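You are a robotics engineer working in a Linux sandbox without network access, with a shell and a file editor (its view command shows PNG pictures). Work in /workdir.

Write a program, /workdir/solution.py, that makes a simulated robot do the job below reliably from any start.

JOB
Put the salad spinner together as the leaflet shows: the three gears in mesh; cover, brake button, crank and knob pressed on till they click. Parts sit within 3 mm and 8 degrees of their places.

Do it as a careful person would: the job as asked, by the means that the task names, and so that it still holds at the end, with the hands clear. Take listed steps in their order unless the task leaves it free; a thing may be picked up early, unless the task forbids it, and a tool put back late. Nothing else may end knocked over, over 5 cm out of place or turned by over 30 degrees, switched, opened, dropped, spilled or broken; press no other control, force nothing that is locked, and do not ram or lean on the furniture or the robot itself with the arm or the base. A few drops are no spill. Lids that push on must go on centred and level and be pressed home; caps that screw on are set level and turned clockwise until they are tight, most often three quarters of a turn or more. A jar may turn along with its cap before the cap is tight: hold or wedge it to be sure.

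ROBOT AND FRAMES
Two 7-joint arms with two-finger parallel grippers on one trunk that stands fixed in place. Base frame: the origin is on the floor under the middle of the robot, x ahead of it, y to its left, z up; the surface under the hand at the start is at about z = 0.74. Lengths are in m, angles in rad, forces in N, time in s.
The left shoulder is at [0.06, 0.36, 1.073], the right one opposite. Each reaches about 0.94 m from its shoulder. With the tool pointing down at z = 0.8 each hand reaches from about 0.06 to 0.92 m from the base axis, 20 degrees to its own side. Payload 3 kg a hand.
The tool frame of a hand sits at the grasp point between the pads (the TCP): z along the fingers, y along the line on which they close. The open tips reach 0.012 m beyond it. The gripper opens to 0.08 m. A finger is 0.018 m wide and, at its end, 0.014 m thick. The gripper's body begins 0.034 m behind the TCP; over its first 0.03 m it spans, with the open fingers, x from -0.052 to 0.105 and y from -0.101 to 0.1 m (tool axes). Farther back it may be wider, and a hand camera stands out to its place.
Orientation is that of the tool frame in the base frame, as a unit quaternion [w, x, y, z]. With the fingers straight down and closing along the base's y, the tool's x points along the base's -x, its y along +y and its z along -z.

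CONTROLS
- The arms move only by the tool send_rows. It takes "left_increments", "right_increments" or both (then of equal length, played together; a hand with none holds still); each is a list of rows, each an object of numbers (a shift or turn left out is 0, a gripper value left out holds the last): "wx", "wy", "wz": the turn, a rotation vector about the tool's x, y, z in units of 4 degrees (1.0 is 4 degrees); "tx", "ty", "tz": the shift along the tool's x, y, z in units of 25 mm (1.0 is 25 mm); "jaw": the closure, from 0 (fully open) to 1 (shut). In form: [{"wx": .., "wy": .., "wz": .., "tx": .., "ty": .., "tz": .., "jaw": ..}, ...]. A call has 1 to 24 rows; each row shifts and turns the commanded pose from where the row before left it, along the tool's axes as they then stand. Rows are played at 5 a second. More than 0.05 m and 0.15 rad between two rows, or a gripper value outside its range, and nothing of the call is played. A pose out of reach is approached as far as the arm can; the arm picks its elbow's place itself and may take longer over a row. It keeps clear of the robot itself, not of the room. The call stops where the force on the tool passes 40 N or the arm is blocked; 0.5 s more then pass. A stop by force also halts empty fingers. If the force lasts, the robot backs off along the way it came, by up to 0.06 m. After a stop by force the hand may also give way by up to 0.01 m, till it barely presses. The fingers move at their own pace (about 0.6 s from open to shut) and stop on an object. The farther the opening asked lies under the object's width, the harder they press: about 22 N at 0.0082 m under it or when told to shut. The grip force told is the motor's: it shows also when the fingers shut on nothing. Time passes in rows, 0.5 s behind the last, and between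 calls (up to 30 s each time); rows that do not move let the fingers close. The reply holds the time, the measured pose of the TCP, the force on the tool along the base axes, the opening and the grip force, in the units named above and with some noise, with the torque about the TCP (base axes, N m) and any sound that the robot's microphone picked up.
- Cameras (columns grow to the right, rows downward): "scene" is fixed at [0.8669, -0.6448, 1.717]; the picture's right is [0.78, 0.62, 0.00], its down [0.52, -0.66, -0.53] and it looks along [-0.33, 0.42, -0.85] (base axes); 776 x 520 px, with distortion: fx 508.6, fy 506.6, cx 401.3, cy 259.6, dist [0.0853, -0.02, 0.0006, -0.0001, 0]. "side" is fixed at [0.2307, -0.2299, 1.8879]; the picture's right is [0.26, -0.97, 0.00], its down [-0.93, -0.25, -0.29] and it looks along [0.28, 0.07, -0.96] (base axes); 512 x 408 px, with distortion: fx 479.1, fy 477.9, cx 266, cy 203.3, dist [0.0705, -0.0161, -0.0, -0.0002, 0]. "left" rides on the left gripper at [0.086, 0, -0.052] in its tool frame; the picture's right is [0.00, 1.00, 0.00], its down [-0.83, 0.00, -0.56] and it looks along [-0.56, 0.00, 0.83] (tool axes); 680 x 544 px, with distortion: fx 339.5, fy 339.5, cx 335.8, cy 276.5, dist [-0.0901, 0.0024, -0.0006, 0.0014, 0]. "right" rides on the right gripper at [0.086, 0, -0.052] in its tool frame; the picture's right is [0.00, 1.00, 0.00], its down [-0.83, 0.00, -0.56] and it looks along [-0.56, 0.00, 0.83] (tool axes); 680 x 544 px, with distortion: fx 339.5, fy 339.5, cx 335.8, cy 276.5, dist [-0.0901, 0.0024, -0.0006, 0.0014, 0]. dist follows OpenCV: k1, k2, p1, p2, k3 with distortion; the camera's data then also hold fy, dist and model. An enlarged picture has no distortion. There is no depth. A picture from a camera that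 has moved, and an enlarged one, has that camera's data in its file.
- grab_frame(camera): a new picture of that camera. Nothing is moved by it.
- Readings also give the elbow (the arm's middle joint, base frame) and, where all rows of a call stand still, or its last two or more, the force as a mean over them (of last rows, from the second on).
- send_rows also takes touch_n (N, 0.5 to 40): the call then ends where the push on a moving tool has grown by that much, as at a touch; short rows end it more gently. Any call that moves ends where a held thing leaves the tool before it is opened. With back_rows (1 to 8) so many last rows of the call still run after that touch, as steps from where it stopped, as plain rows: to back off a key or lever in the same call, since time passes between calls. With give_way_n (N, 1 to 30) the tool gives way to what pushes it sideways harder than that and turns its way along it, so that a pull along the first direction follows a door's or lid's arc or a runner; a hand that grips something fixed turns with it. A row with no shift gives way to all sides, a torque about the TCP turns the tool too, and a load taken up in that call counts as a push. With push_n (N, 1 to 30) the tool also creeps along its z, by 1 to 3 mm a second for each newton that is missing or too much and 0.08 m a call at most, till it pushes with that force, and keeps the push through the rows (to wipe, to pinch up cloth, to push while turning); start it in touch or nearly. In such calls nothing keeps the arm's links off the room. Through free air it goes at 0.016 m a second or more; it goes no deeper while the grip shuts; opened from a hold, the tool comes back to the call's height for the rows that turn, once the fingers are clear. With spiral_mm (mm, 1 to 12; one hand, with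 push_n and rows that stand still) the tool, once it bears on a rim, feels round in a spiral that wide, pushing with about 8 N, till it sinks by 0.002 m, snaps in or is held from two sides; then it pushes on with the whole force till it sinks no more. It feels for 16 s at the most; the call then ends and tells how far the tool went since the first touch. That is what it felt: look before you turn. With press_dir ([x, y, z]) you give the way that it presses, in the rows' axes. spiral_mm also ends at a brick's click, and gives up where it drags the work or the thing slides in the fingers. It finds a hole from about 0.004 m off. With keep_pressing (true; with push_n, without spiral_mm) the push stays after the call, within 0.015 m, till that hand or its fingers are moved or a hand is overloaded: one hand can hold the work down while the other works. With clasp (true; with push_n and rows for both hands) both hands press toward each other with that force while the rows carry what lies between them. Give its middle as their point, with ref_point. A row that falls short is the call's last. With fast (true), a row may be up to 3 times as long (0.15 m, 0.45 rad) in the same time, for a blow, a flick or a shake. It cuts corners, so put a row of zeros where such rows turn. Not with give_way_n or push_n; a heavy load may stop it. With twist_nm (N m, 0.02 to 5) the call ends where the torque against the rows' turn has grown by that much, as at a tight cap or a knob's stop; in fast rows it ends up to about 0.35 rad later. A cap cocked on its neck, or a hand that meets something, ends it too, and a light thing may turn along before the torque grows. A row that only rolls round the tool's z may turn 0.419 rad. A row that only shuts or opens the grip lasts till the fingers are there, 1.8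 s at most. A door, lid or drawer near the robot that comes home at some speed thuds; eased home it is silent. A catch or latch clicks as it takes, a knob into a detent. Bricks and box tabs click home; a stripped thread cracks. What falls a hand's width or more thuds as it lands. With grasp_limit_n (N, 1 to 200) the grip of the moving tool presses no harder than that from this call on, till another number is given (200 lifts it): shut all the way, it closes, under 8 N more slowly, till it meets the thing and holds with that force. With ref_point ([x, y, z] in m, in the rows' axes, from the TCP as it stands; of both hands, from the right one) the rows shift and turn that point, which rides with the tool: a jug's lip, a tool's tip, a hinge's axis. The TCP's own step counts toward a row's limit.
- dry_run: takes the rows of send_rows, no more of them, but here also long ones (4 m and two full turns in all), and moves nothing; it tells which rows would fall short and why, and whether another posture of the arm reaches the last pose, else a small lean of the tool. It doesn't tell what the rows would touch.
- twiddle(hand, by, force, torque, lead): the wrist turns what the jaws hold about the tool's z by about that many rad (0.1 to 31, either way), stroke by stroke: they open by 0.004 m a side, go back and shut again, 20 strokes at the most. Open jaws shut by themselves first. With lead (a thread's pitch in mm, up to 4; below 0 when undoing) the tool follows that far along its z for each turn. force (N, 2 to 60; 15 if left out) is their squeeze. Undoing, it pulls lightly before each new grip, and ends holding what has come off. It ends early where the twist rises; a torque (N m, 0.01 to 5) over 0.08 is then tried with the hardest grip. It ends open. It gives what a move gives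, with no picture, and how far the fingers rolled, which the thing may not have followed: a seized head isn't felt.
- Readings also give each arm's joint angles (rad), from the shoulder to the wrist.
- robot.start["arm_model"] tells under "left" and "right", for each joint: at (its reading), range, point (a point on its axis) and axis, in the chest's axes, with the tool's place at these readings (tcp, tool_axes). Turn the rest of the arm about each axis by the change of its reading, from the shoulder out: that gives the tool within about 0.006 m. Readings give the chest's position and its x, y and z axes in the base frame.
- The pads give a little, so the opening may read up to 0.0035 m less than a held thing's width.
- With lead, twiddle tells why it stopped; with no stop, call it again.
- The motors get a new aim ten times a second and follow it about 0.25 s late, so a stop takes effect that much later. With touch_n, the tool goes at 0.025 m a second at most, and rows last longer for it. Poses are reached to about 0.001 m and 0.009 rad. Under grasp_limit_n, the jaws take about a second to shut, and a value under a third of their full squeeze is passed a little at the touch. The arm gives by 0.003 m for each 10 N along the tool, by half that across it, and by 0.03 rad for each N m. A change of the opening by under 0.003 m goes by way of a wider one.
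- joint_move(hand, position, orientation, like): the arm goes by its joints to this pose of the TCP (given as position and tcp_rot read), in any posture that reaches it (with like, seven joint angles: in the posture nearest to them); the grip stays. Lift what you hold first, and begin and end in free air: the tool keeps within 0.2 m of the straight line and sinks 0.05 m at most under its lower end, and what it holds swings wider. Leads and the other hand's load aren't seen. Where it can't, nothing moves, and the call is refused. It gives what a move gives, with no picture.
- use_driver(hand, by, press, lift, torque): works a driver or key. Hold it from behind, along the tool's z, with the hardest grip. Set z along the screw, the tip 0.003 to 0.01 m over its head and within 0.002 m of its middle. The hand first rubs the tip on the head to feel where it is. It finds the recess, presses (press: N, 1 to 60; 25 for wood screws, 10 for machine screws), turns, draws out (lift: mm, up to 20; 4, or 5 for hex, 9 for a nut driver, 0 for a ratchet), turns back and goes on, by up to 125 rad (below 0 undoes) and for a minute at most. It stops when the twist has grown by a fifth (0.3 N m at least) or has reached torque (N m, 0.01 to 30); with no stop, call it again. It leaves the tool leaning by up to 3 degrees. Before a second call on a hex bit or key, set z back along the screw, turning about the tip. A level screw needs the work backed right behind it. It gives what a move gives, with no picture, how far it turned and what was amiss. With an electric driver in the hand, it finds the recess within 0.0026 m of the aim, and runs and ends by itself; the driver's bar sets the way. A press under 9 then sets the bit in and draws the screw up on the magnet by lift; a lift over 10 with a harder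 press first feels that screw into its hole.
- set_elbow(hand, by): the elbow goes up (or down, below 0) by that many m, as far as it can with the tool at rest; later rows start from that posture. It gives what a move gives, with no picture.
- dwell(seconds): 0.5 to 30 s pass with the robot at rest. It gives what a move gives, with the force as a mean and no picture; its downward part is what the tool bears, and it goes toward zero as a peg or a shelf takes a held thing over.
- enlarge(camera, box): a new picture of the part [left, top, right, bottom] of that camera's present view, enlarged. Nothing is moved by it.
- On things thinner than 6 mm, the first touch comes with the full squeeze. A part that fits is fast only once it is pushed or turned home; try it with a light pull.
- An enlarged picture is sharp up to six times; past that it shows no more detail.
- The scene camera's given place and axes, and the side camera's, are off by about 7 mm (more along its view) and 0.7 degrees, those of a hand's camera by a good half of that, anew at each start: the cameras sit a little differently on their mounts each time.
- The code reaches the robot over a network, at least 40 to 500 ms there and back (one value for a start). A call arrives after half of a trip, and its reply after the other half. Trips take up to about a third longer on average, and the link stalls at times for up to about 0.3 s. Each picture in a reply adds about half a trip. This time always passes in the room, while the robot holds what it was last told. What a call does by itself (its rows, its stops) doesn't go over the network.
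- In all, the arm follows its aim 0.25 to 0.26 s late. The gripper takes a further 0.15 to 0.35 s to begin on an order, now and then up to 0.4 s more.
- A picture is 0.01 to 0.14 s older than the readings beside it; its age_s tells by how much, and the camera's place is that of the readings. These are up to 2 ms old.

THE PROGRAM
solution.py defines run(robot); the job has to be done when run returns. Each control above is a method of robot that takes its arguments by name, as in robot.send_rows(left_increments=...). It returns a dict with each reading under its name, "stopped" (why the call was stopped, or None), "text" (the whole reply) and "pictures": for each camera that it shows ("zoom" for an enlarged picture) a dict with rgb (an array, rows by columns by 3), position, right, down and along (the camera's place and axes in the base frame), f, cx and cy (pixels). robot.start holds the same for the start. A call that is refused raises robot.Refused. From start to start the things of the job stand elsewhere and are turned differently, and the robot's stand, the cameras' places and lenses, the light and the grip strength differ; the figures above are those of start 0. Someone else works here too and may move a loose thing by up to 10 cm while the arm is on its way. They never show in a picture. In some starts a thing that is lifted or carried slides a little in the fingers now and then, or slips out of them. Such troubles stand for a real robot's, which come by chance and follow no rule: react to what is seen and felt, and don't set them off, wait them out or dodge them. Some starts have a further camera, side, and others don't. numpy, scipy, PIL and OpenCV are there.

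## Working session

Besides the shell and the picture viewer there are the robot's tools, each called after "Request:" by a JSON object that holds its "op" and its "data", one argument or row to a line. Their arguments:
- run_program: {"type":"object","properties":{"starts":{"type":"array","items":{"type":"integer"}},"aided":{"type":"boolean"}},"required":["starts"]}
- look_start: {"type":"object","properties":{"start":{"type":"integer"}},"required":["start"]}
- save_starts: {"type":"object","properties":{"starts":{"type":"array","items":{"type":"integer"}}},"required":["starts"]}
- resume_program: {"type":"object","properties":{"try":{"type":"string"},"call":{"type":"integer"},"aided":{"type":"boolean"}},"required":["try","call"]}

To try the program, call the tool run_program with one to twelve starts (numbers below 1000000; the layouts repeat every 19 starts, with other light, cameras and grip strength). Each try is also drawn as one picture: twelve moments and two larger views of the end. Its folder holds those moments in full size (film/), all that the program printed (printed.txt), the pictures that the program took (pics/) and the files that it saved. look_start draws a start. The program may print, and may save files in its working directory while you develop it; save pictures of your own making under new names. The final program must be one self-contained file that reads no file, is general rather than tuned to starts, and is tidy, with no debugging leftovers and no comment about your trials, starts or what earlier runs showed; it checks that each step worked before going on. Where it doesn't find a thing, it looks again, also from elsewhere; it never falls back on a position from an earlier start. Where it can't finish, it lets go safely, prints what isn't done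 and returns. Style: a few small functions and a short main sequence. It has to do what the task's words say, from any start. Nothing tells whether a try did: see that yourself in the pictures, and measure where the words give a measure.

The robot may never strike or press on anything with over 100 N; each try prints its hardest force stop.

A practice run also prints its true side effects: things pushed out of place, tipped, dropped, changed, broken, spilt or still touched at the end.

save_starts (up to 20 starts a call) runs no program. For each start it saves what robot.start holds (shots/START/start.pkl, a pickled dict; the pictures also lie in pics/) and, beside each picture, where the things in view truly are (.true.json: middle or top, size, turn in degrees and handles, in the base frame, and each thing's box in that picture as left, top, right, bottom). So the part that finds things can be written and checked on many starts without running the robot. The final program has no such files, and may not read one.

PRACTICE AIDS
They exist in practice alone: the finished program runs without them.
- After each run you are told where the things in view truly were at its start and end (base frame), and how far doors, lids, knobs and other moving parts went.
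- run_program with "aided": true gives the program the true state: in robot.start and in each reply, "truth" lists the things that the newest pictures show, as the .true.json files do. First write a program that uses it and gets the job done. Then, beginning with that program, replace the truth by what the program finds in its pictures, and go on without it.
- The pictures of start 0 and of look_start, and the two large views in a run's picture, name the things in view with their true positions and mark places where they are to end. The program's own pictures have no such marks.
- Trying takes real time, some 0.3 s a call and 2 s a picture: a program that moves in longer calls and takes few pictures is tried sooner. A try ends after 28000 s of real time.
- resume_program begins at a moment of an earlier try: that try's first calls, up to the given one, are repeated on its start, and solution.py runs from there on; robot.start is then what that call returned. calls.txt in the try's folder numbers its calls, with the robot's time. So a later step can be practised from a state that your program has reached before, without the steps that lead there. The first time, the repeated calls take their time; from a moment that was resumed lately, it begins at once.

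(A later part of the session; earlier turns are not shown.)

View /workdir/shots/0/pics/000_scene.png

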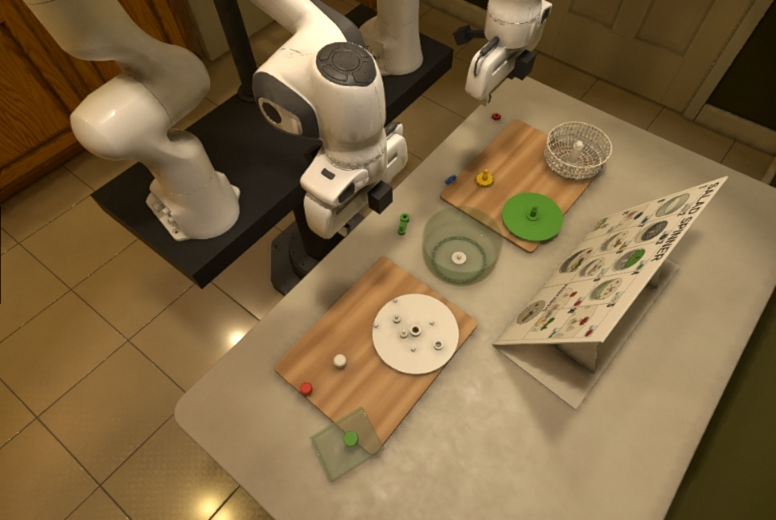

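```bash
cd /workdir; cat > summ.py <<'E'
import json,glob,pickle
for s in range(19):
    th={}
    for f in sorted(glob.glob(f'shots/{s}/pics/*.true.json')):
        for t in json.load(open(f))['things']:
            th[(t['name'],tuple(t['centre']))]=t
    d=pickle.load(open(f'shots/{s}/start.pkl','rb'))
    print('---',s,d['left_position'],d['right_position'],d['chest position'],list(d['pictures']), d['pictures']['scene']['position'])
    for k,t in th.items():
        print('  %-16s'%t['name'],t['centre'],t['size'],t['yaw'],t['tilt'],t['foot_top_z'], {a:b for a,b in t.items() if a not in ('name','centre','size','yaw','tilt','foot_top_z','box')} or '')
E
python3 summ.py
```

```text
--- 0 [0.5117, 0.1069, 1.0421] [0.4994, -0.286, 1.0418] [-0.0, -0.0001, 1.0732] ['scene', 'right', 'left', 'side'] [ 0.8669 -0.6448  1.717 ]
  spinner bowl     [0.596, -0.099, 0.784] [0.169, 0.169, 0.088] -89.0 0 [0.74, 0.828] 
  spinner basket   [0.656, 0.299, 0.786] [0.147, 0.147, 0.068] -14.0 0 [0.752, 0.82] 
  drive disc       [0.667, 0.09, 0.775] [0.137, 0.137, 0.046] -180.0 0 [0.752, 0.798] 
  spinner lid      [0.632, -0.307, 0.768] [0.174, 0.174, 0.032] -176.0 0 [0.752, 0.784] 
  small gear       [0.418, 0.33, 0.744] [0.025, 0.026, 0.009] -113.0 0 [0.74, 0.749] 
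  idler gear       [0.452, 0.071, 0.754] [0.03, 0.03, 0.009] -156.0 48 [0.736, 0.771] 
  large gear       [0.519, 0.118, 0.772] [0.047, 0.047, 0.04] 176.0 0 [0.752, 0.792] 
  gear cover       [0.666, -0.553, 0.769] [0.105, 0.083, 0.038] -113.0 9 [0.74, 0.798] 
  brake button     [0.541, -0.526, 0.763] [0.022, 0.022, 0.022] 44.0 0 [0.752, 0.774] 
  spinner crank    [0.441, -0.102, 0.753] [0.056, 0.022, 0.026] -64.0 0 [0.74, 0.766] 
  spinner knob     [0.557, -0.448, 0.766] [0.024, 0.024, 0.028] 38.0 0 [0.752, 0.78] 
  prep board       [0.59, 0.179, 0.746] [0.336, 0.262, 0.012] -91.0 0 [0.74, 0.752] 
  prep board       [0.587, -0.37, 0.746] [0.336, 0.262, 0.012] -91.0 0 [0.74, 0.752] 
  spinner leaflet  [0.873, -0.023, 0.873] [0.42, 0.193, 0.265] -93.0 0 [0.74, 1.005] 
--- 1 [0.5632, 0.2695, 1.0618] [0.4965, -0.2344, 1.0982] [0.0001, 0.0001, 1.073] ['scene', 'right', 'left', 'side'] [ 0.2627 -1.4407  1.8526]
  spinner bowl     [0.589, 0.005, 0.784] [0.169, 0.169, 0.088] -90.0 0 [0.74, 0.828] 
  spinner basket   [0.641, 0.426, 0.786] [0.147, 0.147, 0.068] 77.0 0 [0.752, 0.82] 
  drive disc       [0.634, 0.191, 0.775] [0.137, 0.137, 0.046] -90.0 0 [0.752, 0.798] 
  spinner lid      [0.626, -0.193, 0.768] [0.174, 0.174, 0.032] -90.0 0 [0.752, 0.784] 
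  small gear       [0.427, 0.372, 0.744] [0.025, 0.026, 0.009] -28.0 0 [0.74, 0.749] 
  idler gear       [0.453, 0.454, 0.752] [0.03, 0.03, 0.009] 22.0 39 [0.739, 0.766] 
  large gear       [0.437, 0.075, 0.76] [0.047, 0.047, 0.04] 38.0 0 [0.74, 0.78] 
  gear cover       [0.714, -0.405, 0.769] [0.105, 0.083, 0.038] -55.0 9 [0.74, 0.798] 
  brake button     [0.458, -0.309, 0.763] [0.022, 0.022, 0.022] -102.0 0 [0.752, 0.774] 
  spinner crank    [0.404, -0.112, 0.753] [0.056, 0.022, 0.026] -74.0 0 [0.74, 0.766] 
  spinner knob     [0.411, -0.237, 0.752] [0.024, 0.024, 0.028] -99.0 90 [0.737, 0.767] 
  prep board       [0.584, 0.281, 0.746] [0.336, 0.262, 0.012] -90.0 0 [0.74, 0.752] 
  prep board       [0.584, -0.271, 0.746] [0.336, 0.262, 0.012] -90.0 0 [0.74, 0.752] 
--- 2 [0.528, 0.234, 1.0638] [0.5823, -0.3079, 1.0715] [0.0001, -0.0001, 1.073] ['scene', 'right', 'left', 'side'] [ 0.2535 -0.7485  1.6195]
  spinner bowl     [0.486, -0.094, 0.784] [0.169, 0.169, 0.088] -94.0 0 [0.74, 0.828] 
  spinner basket   [0.58, 0.351, 0.786] [0.147, 0.147, 0.068] -46.0 0 [0.752, 0.82] 
  drive disc       [0.533, 0.132, 0.775] [0.137, 0.137, 0.046] 28.0 0 [0.752, 0.798] 
  spinner lid      [0.526, -0.293, 0.768] [0.174, 0.174, 0.032] -90.0 0 [0.752, 0.784] 
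  small gear       [0.328, 0.104, 0.744] [0.025, 0.026, 0.009] 49.0 0 [0.74, 0.749] 
  idler gear       [0.302, 0.26, 0.745] [0.03, 0.03, 0.009] 75.0 0 [0.74, 0.749] 
  large gear       [0.388, 0.368, 0.767] [0.047, 0.047, 0.04] 64.0 20 [0.737, 0.797] 
  gear cover       [0.631, -0.479, 0.768] [0.105, 0.083, 0.038] 179.0 11 [0.74, 0.797] 
  brake button     [0.616, -0.172, 0.751] [0.022, 0.022, 0.022] 111.0 0 [0.74, 0.762] 
  spinner crank    [0.295, -0.204, 0.753] [0.056, 0.022, 0.026] -43.0 0 [0.74, 0.766] 
  spinner knob     [0.391, -0.313, 0.766] [0.024, 0.024, 0.028] -125.0 0 [0.752, 0.78] 
  prep board       [0.48, 0.187, 0.746] [0.336, 0.262, 0.012] -87.0 0 [0.74, 0.752] 
  prep board       [0.484, -0.371, 0.746] [0.336, 0.262, 0.012] -90.0 0 [0.74, 0.752] 
  spinner leaflet  [0.783, -0.134, 0.873] [0.42, 0.193, 0.265] -78.0 0 [0.74, 1.005] 
--- 3 [0.6271, 0.2825, 1.0551] [0.4849, -0.2082, 1.0655] [0.0, 0.0001, 1.073] ['scene', 'right', 'left', 'side'] [ 0.2531 -0.8227  1.5201]
  spinner bowl     [0.546, -0.044, 0.784] [0.169, 0.169, 0.088] -89.0 0 [0.74, 0.828] 
  spinner basket   [0.584, 0.362, 0.786] [0.147, 0.147, 0.068] -132.0 0 [0.752, 0.82] 
  drive disc       [0.584, 0.141, 0.775] [0.137, 0.137, 0.046] -90.0 0 [0.752, 0.798] 
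  spinner lid      [0.575, -0.237, 0.768] [0.174, 0.174, 0.032] -90.0 0 [0.752, 0.784] 
  small gear       [0.412, 0.449, 0.744] [0.025, 0.026, 0.009] -47.0 0 [0.74, 0.749] 
  idler gear       [0.385, 0.397, 0.745] [0.03, 0.03, 0.009] 89.0 0 [0.74, 0.749] 
  large gear       [0.451, 0.133, 0.772] [0.047, 0.047, 0.04] -144.0 0 [0.752, 0.792] 
  gear cover       [0.645, -0.428, 0.771] [0.105, 0.083, 0.038] 104.0 0 [0.752, 0.79] 
  brake button     [0.696, -0.287, 0.751] [0.022, 0.022, 0.022] -25.0 0 [0.74, 0.762] 
  spinner crank    [0.363, -0.033, 0.753] [0.056, 0.022, 0.026] 19.0 0 [0.74, 0.766] 
  spinner knob     [0.518, -0.522, 0.754] [0.024, 0.024, 0.028] -57.0 0 [0.74, 0.768] 
  prep board       [0.534, 0.231, 0.746] [0.336, 0.262, 0.012] -90.0 0 [0.74, 0.752] 
  prep board       [0.533, -0.316, 0.746] [0.336, 0.262, 0.012] -90.0 0 [0.74, 0.752] 
  spinner leaflet  [0.828, -0.062, 0.873] [0.42, 0.193, 0.265] -89.0 0 [0.74, 1.005] 
--- 4 [0.5764, 0.1858, 1.0424] [0.471, -0.2212, 1.0726] [-0.0001, -0.0002, 1.0731] ['scene', 'right', 'left', 'side'] [ 0.9589 -0.5353  1.7964]
  spinner bowl     [0.639, -0.095, 0.784] [0.169, 0.169, 0.088] -90.0 0 [0.74, 0.828] 
  spinner basket   [0.694, 0.37, 0.783] [0.147, 0.147, 0.068] -165.0 10 [0.734, 0.832] 
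  drive disc       [0.684, 0.091, 0.775] [0.137, 0.137, 0.046] -90.0 0 [0.752, 0.798] 
  spinner lid      [0.676, -0.293, 0.768] [0.174, 0.174, 0.032] -90.0 0 [0.752, 0.784] 
  small gear       [0.45, 0.096, 0.744] [0.025, 0.026, 0.009] 48.0 0 [0.74, 0.749] 
  idler gear       [0.475, 0.035, 0.745] [0.03, 0.03, 0.009] -171.0 0 [0.74, 0.749] 
  large gear       [0.514, 0.386, 0.76] [0.047, 0.047, 0.04] -34.0 0 [0.74, 0.78] 
  gear cover       [0.703, -0.576, 0.767] [0.105, 0.083, 0.038] -115.0 7 [0.74, 0.793] 
  brake button     [0.486, -0.488, 0.751] [0.022, 0.022, 0.022] 95.0 0 [0.74, 0.762] 
  spinner crank    [0.467, -0.243, 0.753] [0.056, 0.022, 0.026] 8.0 0 [0.74, 0.766] 
  spinner knob     [0.557, -0.337, 0.766] [0.024, 0.024, 0.028] 55.0 0 [0.752, 0.78] 
  prep board       [0.634, 0.181, 0.746] [0.336, 0.262, 0.012] -90.0 0 [0.74, 0.752] 
  prep board       [0.634, -0.371, 0.746] [0.336, 0.262, 0.012] -90.0 0 [0.74, 0.752] 
--- 5 [0.6543, 0.1625, 1.0821] [0.5655, -0.3557, 1.1026] [-0.0002, -0.0001, 1.0732] ['scene', 'right', 'left', 'side'] [ 1.0439 -0.9128  1.9578]
  spinner bowl     [0.618, -0.102, 0.784] [0.169, 0.169, 0.088] 6.0 0 [0.74, 0.828] 
  spinner basket   [0.7, 0.288, 0.786] [0.147, 0.147, 0.068] 66.0 0 [0.752, 0.82] 
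  drive disc       [0.634, 0.091, 0.775] [0.137, 0.137, 0.046] -90.0 0 [0.752, 0.798] 
  spinner lid      [0.615, -0.311, 0.768] [0.174, 0.174, 0.032] -91.0 0 [0.752, 0.784] 
  small gear       [0.425, 0.224, 0.744] [0.025, 0.026, 0.009] -15.0 0 [0.74, 0.749] 
  idler gear       [0.488, 0.069, 0.757] [0.03, 0.03, 0.009] 66.0 0 [0.752, 0.761] 
  large gear       [0.396, 0.035, 0.76] [0.047, 0.047, 0.04] 135.0 0 [0.74, 0.78] 
  gear cover       [0.478, -0.572, 0.768] [0.105, 0.083, 0.038] 117.0 8 [0.74, 0.795] 
  brake button     [0.741, -0.441, 0.751] [0.022, 0.022, 0.022] 7.0 0 [0.74, 0.762] 
  spinner crank    [0.399, -0.401, 0.753] [0.056, 0.022, 0.026] 97.0 0 [0.74, 0.766] 
  spinner knob     [0.491, -0.26, 0.766] [0.024, 0.024, 0.028] 120.0 0 [0.752, 0.78] 
  prep board       [0.584, 0.181, 0.746] [0.336, 0.262, 0.012] -90.0 0 [0.74, 0.752] 
  prep board       [0.573, -0.388, 0.746] [0.336, 0.262, 0.012] -91.0 0 [0.74, 0.752] 
  spinner leaflet  [0.848, -0.179, 0.873] [0.42, 0.193, 0.265] -96.0 0 [0.74, 1.005] 
--- 6 [0.6316, 0.3008, 1.1] [0.6218, -0.2192, 1.0361] [-0.0001, -0.0, 1.073] ['scene', 'right', 'left', 'side'] [0.2084 0.8074 1.4297]
  spinner bowl     [0.631, -0.043, 0.784] [0.169, 0.169, 0.088] -90.0 0 [0.74, 0.828] 
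  spinner basket   [0.682, 0.319, 0.786] [0.147, 0.147, 0.068] -90.0 0 [0.752, 0.82] 
  drive disc       [0.684, 0.141, 0.775] [0.137, 0.137, 0.046] -90.0 0 [0.752, 0.798] 
  spinner lid      [0.679, -0.245, 0.768] [0.174, 0.174, 0.032] -91.0 0 [0.752, 0.784] 
  small gear       [0.757, 0.466, 0.744] [0.025, 0.026, 0.009] 58.0 0 [0.74, 0.749] 
  idler gear       [0.493, -0.024, 0.745] [0.03, 0.03, 0.009] -154.0 0 [0.74, 0.749] 
  large gear       [0.504, 0.255, 0.772] [0.047, 0.047, 0.04] -28.0 0 [0.752, 0.792] 
  gear cover       [0.639, -0.482, 0.771] [0.105, 0.083, 0.038] -120.0 0 [0.752, 0.79] 
  brake button     [0.738, -0.377, 0.763] [0.022, 0.022, 0.022] -39.0 0 [0.752, 0.774] 
  spinner crank    [0.448, -0.258, 0.753] [0.056, 0.022, 0.026] 107.0 0 [0.74, 0.766] 
  spinner knob     [0.556, -0.169, 0.766] [0.024, 0.024, 0.028] -89.0 0 [0.752, 0.78] 
  prep board       [0.635, -0.322, 0.746] [0.336, 0.262, 0.012] -91.0 0 [0.74, 0.752] 
  prep board       [0.634, 0.231, 0.746] [0.336, 0.262, 0.012] -90.0 0 [0.74, 0.752] 
  spinner leaflet  [0.931, -0.073, 0.873] [0.42, 0.193, 0.265] -98.0 0 [0.74, 1.005] 
--- 7 [0.5682, 0.1986, 1.0836] [0.5724, -0.2465, 1.1125] [-0.0, 0.0001, 1.0731] ['scene', 'right', 'left', 'side'] [1.0376 0.2046 1.7436]
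  spinner bowl     [0.595, -0.037, 0.784] [0.169, 0.169, 0.088] -84.0 0 [0.74, 0.828] 
  spinner basket   [0.622, 0.355, 0.786] [0.147, 0.147, 0.068] 158.0 0 [0.752, 0.82] 
  drive disc       [0.638, 0.155, 0.775] [0.137, 0.137, 0.046] -90.0 0 [0.752, 0.798] 
  spinner lid      [0.618, -0.243, 0.768] [0.174, 0.174, 0.032] -90.0 0 [0.752, 0.784] 
  small gear       [0.398, 0.277, 0.744] [0.025, 0.026, 0.009] -169.0 0 [0.74, 0.749] 
  idler gear       [0.413, 0.173, 0.745] [0.03, 0.03, 0.009] 43.0 0 [0.74, 0.749] 
  large gear       [0.447, -0.052, 0.76] [0.047, 0.047, 0.04] 23.0 0 [0.74, 0.78] 
  gear cover       [0.547, -0.516, 0.766] [0.105, 0.083, 0.038] -177.0 10 [0.74, 0.793] 
  brake button     [0.395, -0.234, 0.751] [0.022, 0.022, 0.022] 142.0 0 [0.74, 0.762] 
  spinner crank    [0.453, -0.356, 0.765] [0.056, 0.022, 0.026] -60.0 0 [0.752, 0.778] 
  spinner knob     [0.594, -0.412, 0.766] [0.024, 0.024, 0.028] -28.0 0 [0.752, 0.78] 
  prep board       [0.588, 0.245, 0.746] [0.336, 0.262, 0.012] -90.0 0 [0.74, 0.752] 
  prep board       [0.576, -0.321, 0.746] [0.336, 0.262, 0.012] -90.0 0 [0.74, 0.752] 
--- 8 [0.5078, 0.1853, 1.0426] [0.6475, -0.2407, 1.0375] [-0.0, -0.0001, 1.073] ['scene', 'right', 'left', 'side'] [1.042  0.5998 2.0059]
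  spinner bowl     [0.68, -0.045, 0.784] [0.169, 0.169, 0.088] -90.0 0 [0.74, 0.828] 
  spinner basket   [0.777, 0.325, 0.786] [0.147, 0.147, 0.068] 88.0 0 [0.752, 0.82] 
  drive disc       [0.747, 0.14, 0.775] [0.137, 0.137, 0.046] -170.0 0 [0.752, 0.798] 
  spinner lid      [0.726, -0.243, 0.768] [0.174, 0.174, 0.032] -90.0 0 [0.752, 0.784] 
  small gear       [0.561, 0.265, 0.756] [0.025, 0.026, 0.009] 70.0 0 [0.752, 0.761] 
  idler gear       [0.547, -0.098, 0.745] [0.03, 0.03, 0.009] 97.0 0 [0.74, 0.749] 
  large gear       [0.568, 0.41, 0.769] [0.047, 0.047, 0.04] 168.0 30 [0.737, 0.801] 
  gear cover       [0.812, -0.475, 0.768] [0.105, 0.083, 0.038] 102.0 8 [0.74, 0.795] 
  brake button     [0.501, -0.271, 0.751] [0.022, 0.022, 0.022] -88.0 0 [0.74, 0.762] 
  spinner crank    [0.54, -0.263, 0.753] [0.056, 0.022, 0.026] -82.0 0 [0.74, 0.766] 
  spinner knob     [0.66, -0.395, 0.766] [0.024, 0.024, 0.028] 127.0 0 [0.752, 0.78] 
  prep board       [0.684, -0.321, 0.746] [0.336, 0.262, 0.012] -90.0 0 [0.74, 0.752] 
  prep board       [0.684, 0.231, 0.746] [0.336, 0.262, 0.012] -90.0 0 [0.74, 0.752] 
  spinner leaflet  [0.985, -0.099, 0.873] [0.42, 0.193, 0.265] -83.0 0 [0.74, 1.005] 
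--- 9 [0.5278, 0.1011, 1.074] [0.5792, -0.3576, 1.0835] [-0.0, 0.0001, 1.0729] ['scene', 'right', 'left', 'side'] [0.2415 0.6392 1.4979]
  spinner bowl     [0.72, -0.15, 0.784] [0.169, 0.169, 0.088] 2.0 0 [0.74, 0.828] 
  spinner basket   [0.828, 0.236, 0.784] [0.147, 0.147, 0.068] -151.0 12 [0.731, 0.837] 
  drive disc       [0.763, 0.049, 0.775] [0.137, 0.137, 0.046] 90.0 0 [0.752, 0.798] 
  spinner lid      [0.726, -0.343, 0.768] [0.174, 0.174, 0.032] -90.0 0 [0.752, 0.784] 
  small gear       [0.671, 0.267, 0.756] [0.025, 0.026, 0.009] 176.0 0 [0.752, 0.761] 
  idler gear       [0.511, 0.136, 0.745] [0.03, 0.03, 0.009] -60.0 0 [0.74, 0.749] 
  large gear       [0.527, 0.004, 0.766] [0.047, 0.047, 0.04] -89.0 16 [0.74, 0.792] 
  gear cover       [0.768, -0.615, 0.767] [0.105, 0.083, 0.038] -78.0 8 [0.74, 0.795] 
  brake button     [0.633, -0.623, 0.751] [0.022, 0.022, 0.022] -26.0 0 [0.74, 0.762] 
  spinner crank    [0.515, -0.336, 0.753] [0.056, 0.022, 0.026] 161.0 0 [0.74, 0.766] 
  spinner knob     [0.506, -0.253, 0.754] [0.024, 0.024, 0.028] 125.0 0 [0.74, 0.768] 
  prep board       [0.684, -0.421, 0.746] [0.336, 0.262, 0.012] -90.0 0 [0.74, 0.752] 
  prep board       [0.684, 0.131, 0.746] [0.336, 0.262, 0.012] -90.0 0 [0.74, 0.752] 
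--- 10 [0.5527, 0.3129, 1.0727] [0.5967, -0.1696, 1.057] [-0.0001, 0.0001, 1.073] ['scene', 'right', 'left', 'side'] [0.976  1.0364 1.7721]
  spinner bowl     [0.641, 0.002, 0.784] [0.169, 0.169, 0.088] -93.0 0 [0.74, 0.828] 
  spinner basket   [0.722, 0.464, 0.784] [0.147, 0.147, 0.068] -90.0 11 [0.736, 0.831] 
  drive disc       [0.623, 0.189, 0.775] [0.137, 0.137, 0.046] 88.0 0 [0.752, 0.798] 
  spinner lid      [0.679, -0.254, 0.768] [0.174, 0.174, 0.032] -89.0 0 [0.752, 0.784] 
  small gear       [0.497, 0.123, 0.752] [0.025, 0.026, 0.009] -70.0 54 [0.736, 0.768] 
  idler gear       [0.447, 0.242, 0.745] [0.03, 0.03, 0.009] 144.0 0 [0.74, 0.749] 
  large gear       [0.478, 0.378, 0.766] [0.047, 0.047, 0.04] -170.0 16 [0.739, 0.793] 
  gear cover       [0.678, -0.473, 0.766] [0.105, 0.083, 0.038] -10.0 8 [0.74, 0.792] 
  brake button     [0.459, -0.046, 0.751] [0.022, 0.022, 0.022] 92.0 0 [0.74, 0.762] 
  spinner crank    [0.514, -0.471, 0.753] [0.056, 0.022, 0.026] 86.0 0 [0.74, 0.766] 
  spinner knob     [0.468, -0.37, 0.752] [0.024, 0.024, 0.028] -89.0 90 [0.737, 0.767] 
  prep board       [0.634, -0.271, 0.746] [0.336, 0.262, 0.012] -90.0 0 [0.74, 0.752] 
  prep board       [0.634, 0.281, 0.746] [0.336, 0.262, 0.012] -90.0 0 [0.74, 0.752] 
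  spinner leaflet  [0.924, -0.042, 0.873] [0.42, 0.193, 0.265] -100.0 0 [0.74, 1.005] 
--- 11 [0.4977, 0.2401, 1.0421] [0.5801, -0.237, 1.1077] [-0.0, 0.0, 1.0731] ['scene', 'right', 'left', 'side'] [ 0.0624 -0.686   1.4823]
  spinner bowl     [0.689, -0.045, 0.784] [0.169, 0.169, 0.088] -90.0 0 [0.74, 0.828] 
  spinner basket   [0.809, 0.36, 0.786] [0.147, 0.147, 0.068] 42.0 0 [0.752, 0.82] 
  drive disc       [0.728, 0.141, 0.775] [0.137, 0.137, 0.046] 11.0 0 [0.752, 0.798] 
  spinner lid      [0.726, -0.243, 0.768] [0.174, 0.174, 0.032] -90.0 0 [0.752, 0.784] 
  small gear       [0.583, 0.279, 0.756] [0.025, 0.026, 0.009] 54.0 0 [0.752, 0.761] 
  idler gear       [0.547, 0.139, 0.751] [0.03, 0.03, 0.009] -108.0 28 [0.737, 0.764] 
  large gear       [0.596, 0.434, 0.76] [0.047, 0.047, 0.04] -28.0 0 [0.74, 0.78] 
  gear cover       [0.702, -0.431, 0.771] [0.105, 0.083, 0.038] -81.0 0 [0.752, 0.79] 
  brake button     [0.472, -0.192, 0.75] [0.022, 0.022, 0.022] 80.0 52 [0.731, 0.769] 
  spinner crank    [0.534, -0.271, 0.76] [0.056, 0.022, 0.026] 166.0 16 [0.739, 0.781] 
  spinner knob     [0.53, -0.47, 0.754] [0.024, 0.024, 0.028] -118.0 0 [0.74, 0.768] 
  prep board       [0.695, 0.236, 0.746] [0.336, 0.262, 0.012] -93.0 0 [0.74, 0.752] 
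  prep board       [0.684, -0.321, 0.746] [0.336, 0.262, 0.012] -90.0 0 [0.74, 0.752] 
--- 12 [0.5965, 0.1382, 1.0692] [0.6111, -0.2911, 1.0248] [0.0001, -0.0001, 1.0729] ['scene', 'right', 'left', 'side'] [ 0.0568 -0.7444  1.5206]
  spinner bowl     [0.486, -0.033, 0.784] [0.169, 0.169, 0.088] -85.0 0 [0.74, 0.828] 
  spinner basket   [0.422, 0.482, 0.78] [0.147, 0.147, 0.068] 31.0 7 [0.734, 0.827] 
  drive disc       [0.505, 0.249, 0.775] [0.137, 0.137, 0.046] -104.0 0 [0.752, 0.798] 
  spinner lid      [0.521, -0.244, 0.768] [0.174, 0.174, 0.032] -89.0 0 [0.752, 0.784] 
  small gear       [0.696, 0.267, 0.744] [0.025, 0.026, 0.009] -86.0 0 [0.74, 0.749] 
  idler gear       [0.294, 0.182, 0.745] [0.03, 0.03, 0.009] 51.0 0 [0.74, 0.749] 
  large gear       [0.334, -0.074, 0.76] [0.047, 0.047, 0.04] 67.0 0 [0.74, 0.78] 
  gear cover       [0.558, -0.464, 0.771] [0.105, 0.083, 0.038] -134.0 0 [0.752, 0.79] 
  brake button     [0.365, -0.306, 0.763] [0.022, 0.022, 0.022] 36.0 0 [0.752, 0.774] 
  spinner crank    [0.302, -0.194, 0.753] [0.056, 0.022, 0.026] -146.0 0 [0.74, 0.766] 
  spinner knob     [0.362, -0.476, 0.766] [0.024, 0.024, 0.028] -90.0 0 [0.752, 0.78] 
  prep board       [0.48, -0.322, 0.746] [0.336, 0.262, 0.012] -89.0 0 [0.74, 0.752] 
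  spinner leaflet  [0.763, -0.003, 0.873] [0.42, 0.193, 0.265] -98.0 0 [0.74, 1.005] 
  prep board       [0.472, 0.263, 0.746] [0.336, 0.262, 0.012] -92.0 0 [0.74, 0.752] 
--- 13 [0.5442, 0.3177, 1.1025] [0.6192, -0.1978, 1.1089] [-0.0, -0.0002, 1.0731] ['scene', 'right', 'left', 'side'] [ 0.1512 -1.1604  1.6759]
  spinner bowl     [0.677, -0.005, 0.784] [0.169, 0.169, 0.088] -96.0 0 [0.74, 0.828] 
  spinner basket   [0.824, 0.376, 0.786] [0.147, 0.147, 0.068] -11.0 0 [0.752, 0.82] 
  drive disc       [0.654, 0.2, 0.775] [0.137, 0.137, 0.046] -178.0 0 [0.752, 0.798] 
  spinner lid      [0.719, -0.235, 0.768] [0.174, 0.174, 0.032] 103.0 0 [0.752, 0.784] 
  small gear       [0.501, 0.328, 0.744] [0.025, 0.026, 0.009] 156.0 0 [0.74, 0.749] 
  idler gear       [0.691, 0.441, 0.757] [0.03, 0.03, 0.009] -71.0 0 [0.752, 0.761] 
  large gear       [0.572, 0.428, 0.772] [0.047, 0.047, 0.04] 123.0 0 [0.752, 0.792] 
  gear cover       [0.583, -0.5, 0.766] [0.105, 0.083, 0.038] -43.0 6 [0.74, 0.792] 
  brake button     [0.529, 0.11, 0.751] [0.022, 0.022, 0.022] 70.0 0 [0.74, 0.762] 
  spinner crank    [0.502, 0.053, 0.753] [0.056, 0.022, 0.026] 77.0 0 [0.74, 0.766] 
  spinner knob     [0.802, -0.378, 0.766] [0.024, 0.024, 0.028] -17.0 0 [0.752, 0.78] 
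  prep board       [0.674, -0.287, 0.746] [0.336, 0.262, 0.012] -91.0 0 [0.74, 0.752] 
  prep board       [0.7, 0.277, 0.746] [0.336, 0.262, 0.012] -88.0 0 [0.74, 0.752] 
--- 14 [0.6445, 0.132, 1.0876] [0.4137, -0.3379, 1.0916] [-0.0002, 0.0, 1.0731] ['scene', 'right', 'left', 'side'] [0.3018 0.6989 1.5067]
  spinner bowl     [0.526, -0.143, 0.784] [0.169, 0.169, 0.088] -89.0 0 [0.74, 0.828] 
  spinner basket   [0.618, 0.289, 0.786] [0.147, 0.147, 0.068] 177.0 0 [0.752, 0.82] 
  drive disc       [0.584, 0.041, 0.775] [0.137, 0.137, 0.046] -90.0 0 [0.752, 0.798] 
  spinner lid      [0.531, -0.344, 0.768] [0.174, 0.174, 0.032] -172.0 0 [0.752, 0.784] 
  small gear       [0.348, -0.002, 0.744] [0.025, 0.026, 0.009] 171.0 0 [0.74, 0.749] 
  idler gear       [0.408, -0.015, 0.757] [0.03, 0.03, 0.009] -50.0 0 [0.752, 0.761] 
  large gear       [0.364, 0.174, 0.76] [0.047, 0.047, 0.04] -89.0 0 [0.74, 0.78] 
  gear cover       [0.686, -0.516, 0.768] [0.105, 0.083, 0.038] -18.0 9 [0.74, 0.796] 
  brake button     [0.676, -0.175, 0.751] [0.022, 0.022, 0.022] 156.0 0 [0.74, 0.762] 
  spinner crank    [0.376, -0.322, 0.759] [0.056, 0.022, 0.026] 172.0 13 [0.74, 0.778] 
  spinner knob     [0.386, -0.564, 0.754] [0.024, 0.024, 0.028] -108.0 0 [0.74, 0.768] 
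  prep board       [0.534, 0.131, 0.746] [0.336, 0.262, 0.012] -90.0 0 [0.74, 0.752] 
  spinner leaflet  [0.814, -0.065, 0.873] [0.42, 0.193, 0.265] -94.0 0 [0.74, 1.005] 
  prep board       [0.534, -0.421, 0.746] [0.336, 0.262, 0.012] -90.0 0 [0.74, 0.752] 
--- 15 [0.4082, 0.0441, 1.0834] [0.4083, -0.4099, 1.0719] [-0.0002, -0.0, 1.0731] ['scene', 'right', 'left', 'side'] [ 0.9635 -0.6923  1.6837]
  spinner bowl     [0.583, -0.148, 0.784] [0.169, 0.169, 0.088] -87.0 0 [0.74, 0.828] 
  spinner basket   [0.655, 0.275, 0.786] [0.147, 0.147, 0.068] 17.0 0 [0.752, 0.82] 
  drive disc       [0.634, 0.041, 0.775] [0.137, 0.137, 0.046] -90.0 0 [0.752, 0.798] 
  spinner lid      [0.626, -0.343, 0.768] [0.174, 0.174, 0.032] -90.0 0 [0.752, 0.784] 
  small gear       [0.404, 0.136, 0.744] [0.025, 0.026, 0.009] 74.0 0 [0.74, 0.749] 
  idler gear       [0.48, 0.242, 0.757] [0.03, 0.03, 0.009] 51.0 0 [0.752, 0.761] 
  large gear       [0.41, -0.135, 0.76] [0.047, 0.047, 0.04] -97.0 0 [0.74, 0.78] 
  gear cover       [0.496, -0.621, 0.767] [0.105, 0.083, 0.038] -94.0 8 [0.74, 0.793] 
  brake button     [0.427, -0.457, 0.751] [0.022, 0.022, 0.022] -31.0 0 [0.74, 0.762] 
  spinner crank    [0.441, -0.295, 0.761] [0.056, 0.022, 0.026] -172.0 19 [0.739, 0.783] 
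  spinner knob     [0.511, -0.474, 0.766] [0.024, 0.024, 0.028] 12.0 0 [0.752, 0.78] 
  prep board       [0.584, -0.421, 0.746] [0.336, 0.262, 0.012] -90.0 0 [0.74, 0.752] 
  prep board       [0.584, 0.131, 0.746] [0.336, 0.262, 0.012] -90.0 0 [0.74, 0.752] 
--- 16 [0.5813, 0.3312, 1.0813] [0.5204, -0.2332, 1.0908] [-0.0001, -0.0001, 1.073] ['scene', 'right', 'left', 'side'] [ 0.7425 -0.6639  1.6139]
  spinner bowl     [0.687, 0.058, 0.784] [0.169, 0.169, 0.088] -90.0 0 [0.74, 0.828] 
  spinner basket   [0.553, 0.237, 0.786] [0.147, 0.147, 0.068] 179.0 0 [0.752, 0.82] 
  drive disc       [0.726, 0.254, 0.775] [0.137, 0.137, 0.046] -87.0 0 [0.752, 0.798] 
  spinner lid      [0.727, -0.148, 0.768] [0.174, 0.174, 0.032] -94.0 0 [0.752, 0.784] 
  small gear       [0.677, 0.45, 0.756] [0.025, 0.026, 0.009] 165.0 0 [0.752, 0.761] 
  idler gear       [0.659, 0.395, 0.757] [0.03, 0.03, 0.009] 17.0 0 [0.752, 0.761] 
  large gear       [0.552, 0.026, 0.76] [0.047, 0.047, 0.04] -54.0 0 [0.74, 0.78] 
  gear cover       [0.554, -0.175, 0.771] [0.105, 0.083, 0.038] 63.0 0 [0.752, 0.79] 
  brake button     [0.506, -0.369, 0.751] [0.022, 0.022, 0.022] 176.0 0 [0.74, 0.762] 
  spinner crank    [0.832, -0.351, 0.753] [0.056, 0.022, 0.026] 134.0 0 [0.74, 0.766] 
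  spinner knob     [0.642, -0.384, 0.766] [0.024, 0.024, 0.028] 127.0 0 [0.752, 0.78] 
  prep board       [0.672, 0.341, 0.746] [0.336, 0.262, 0.012] -87.0 0 [0.74, 0.752] 
  prep board       [0.68, -0.223, 0.746] [0.336, 0.262, 0.012] -94.0 0 [0.74, 0.752] 
--- 17 [0.5411, 0.4031, 1.0553] [0.5165, -0.1846, 1.0433] [-0.0001, -0.0001, 1.073] ['scene', 'right', 'left', 'side'] [1.095  0.5652 1.705 ]
  spinner bowl     [0.631, 0.099, 0.784] [0.169, 0.169, 0.088] -92.0 0 [0.74, 0.828] 
  spinner basket   [0.742, 0.534, 0.786] [0.147, 0.147, 0.068] -58.0 0 [0.752, 0.82] 
  drive disc       [0.684, 0.291, 0.775] [0.137, 0.137, 0.046] -90.0 0 [0.752, 0.798] 
  spinner lid      [0.676, -0.093, 0.768] [0.174, 0.174, 0.032] -90.0 0 [0.752, 0.784] 
  small gear       [0.462, 0.326, 0.744] [0.025, 0.026, 0.009] -160.0 0 [0.74, 0.749] 
  idler gear       [0.54, 0.291, 0.757] [0.03, 0.03, 0.009] -158.0 0 [0.752, 0.761] 
  large gear       [0.452, 0.199, 0.76] [0.047, 0.047, 0.04] -112.0 0 [0.74, 0.78] 
  gear cover       [0.658, -0.273, 0.771] [0.105, 0.083, 0.038] 22.0 0 [0.752, 0.79] 
  brake button     [0.462, -0.055, 0.751] [0.022, 0.022, 0.022] 30.0 0 [0.74, 0.762] 
  spinner crank    [0.788, -0.298, 0.759] [0.056, 0.022, 0.026] -39.0 16 [0.739, 0.779] 
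  spinner knob     [0.568, -0.368, 0.754] [0.024, 0.024, 0.028] 87.0 0 [0.74, 0.768] 
  prep board       [0.634, -0.171, 0.746] [0.336, 0.262, 0.012] -90.0 0 [0.74, 0.752] 
  prep board       [0.634, 0.381, 0.746] [0.336, 0.262, 0.012] -90.0 0 [0.74, 0.752] 
--- 18 [0.6103, 0.1283, 1.075] [0.5412, -0.4007, 1.042] [0.0002, 0.0001, 1.073] ['scene', 'right', 'left', 'side'] [ 0.1088 -0.8679  2.035 ]
  spinner bowl     [0.535, -0.091, 0.784] [0.169, 0.169, 0.088] -94.0 0 [0.74, 0.828] 
  spinner basket   [0.601, 0.35, 0.786] [0.147, 0.147, 0.068] 151.0 0 [0.752, 0.82] 
  drive disc       [0.576, 0.095, 0.775] [0.137, 0.137, 0.046] -91.0 0 [0.752, 0.798] 
  spinner lid      [0.576, -0.293, 0.768] [0.174, 0.174, 0.032] -90.0 0 [0.752, 0.784] 
  small gear       [0.465, 0.278, 0.756] [0.025, 0.026, 0.009] -125.0 0 [0.752, 0.761] 
  idler gear       [0.368, -0.081, 0.745] [0.03, 0.03, 0.009] 109.0 0 [0.74, 0.749] 
  large gear       [0.344, -0.155, 0.76] [0.047, 0.047, 0.04] 130.0 0 [0.74, 0.78] 
  gear cover       [0.678, -0.472, 0.769] [0.105, 0.083, 0.038] 73.0 11 [0.74, 0.798] 
  brake button     [0.371, -0.462, 0.751] [0.022, 0.022, 0.022] 152.0 0 [0.74, 0.762] 
  spinner crank    [0.529, -0.565, 0.753] [0.056, 0.022, 0.026] 162.0 0 [0.74, 0.766] 
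  spinner knob     [0.39, -0.351, 0.754] [0.024, 0.024, 0.028] -78.0 0 [0.74, 0.768] 
  prep board       [0.534, -0.371, 0.746] [0.336, 0.262, 0.012] -90.0 0 [0.74, 0.752] 
  prep board       [0.528, 0.186, 0.746] [0.336, 0.262, 0.012] -91.0 0 [0.74, 0.752] 
  spinner leaflet  [0.803, -0.1, 0.873] [0.42, 0.193, 0.265] -93.0 0 [0.74, 1.005] 
```

```bash
cd /workdir; mkdir -p v; python3 -c "
import cv2,numpy as np
for g in range(3):
    ims=[cv2.resize(cv2.imread(f'shots/{s}/pics/000_scene.png'),(660,442)) for s in range(1+g*6,7+g*6)]
    cv2.imwrite(f'v/sc{g}.png',np.vstack([np.hstack(ims[:3]),np.hstack(ims[3:])]))
"
```

```text
(no output)
```

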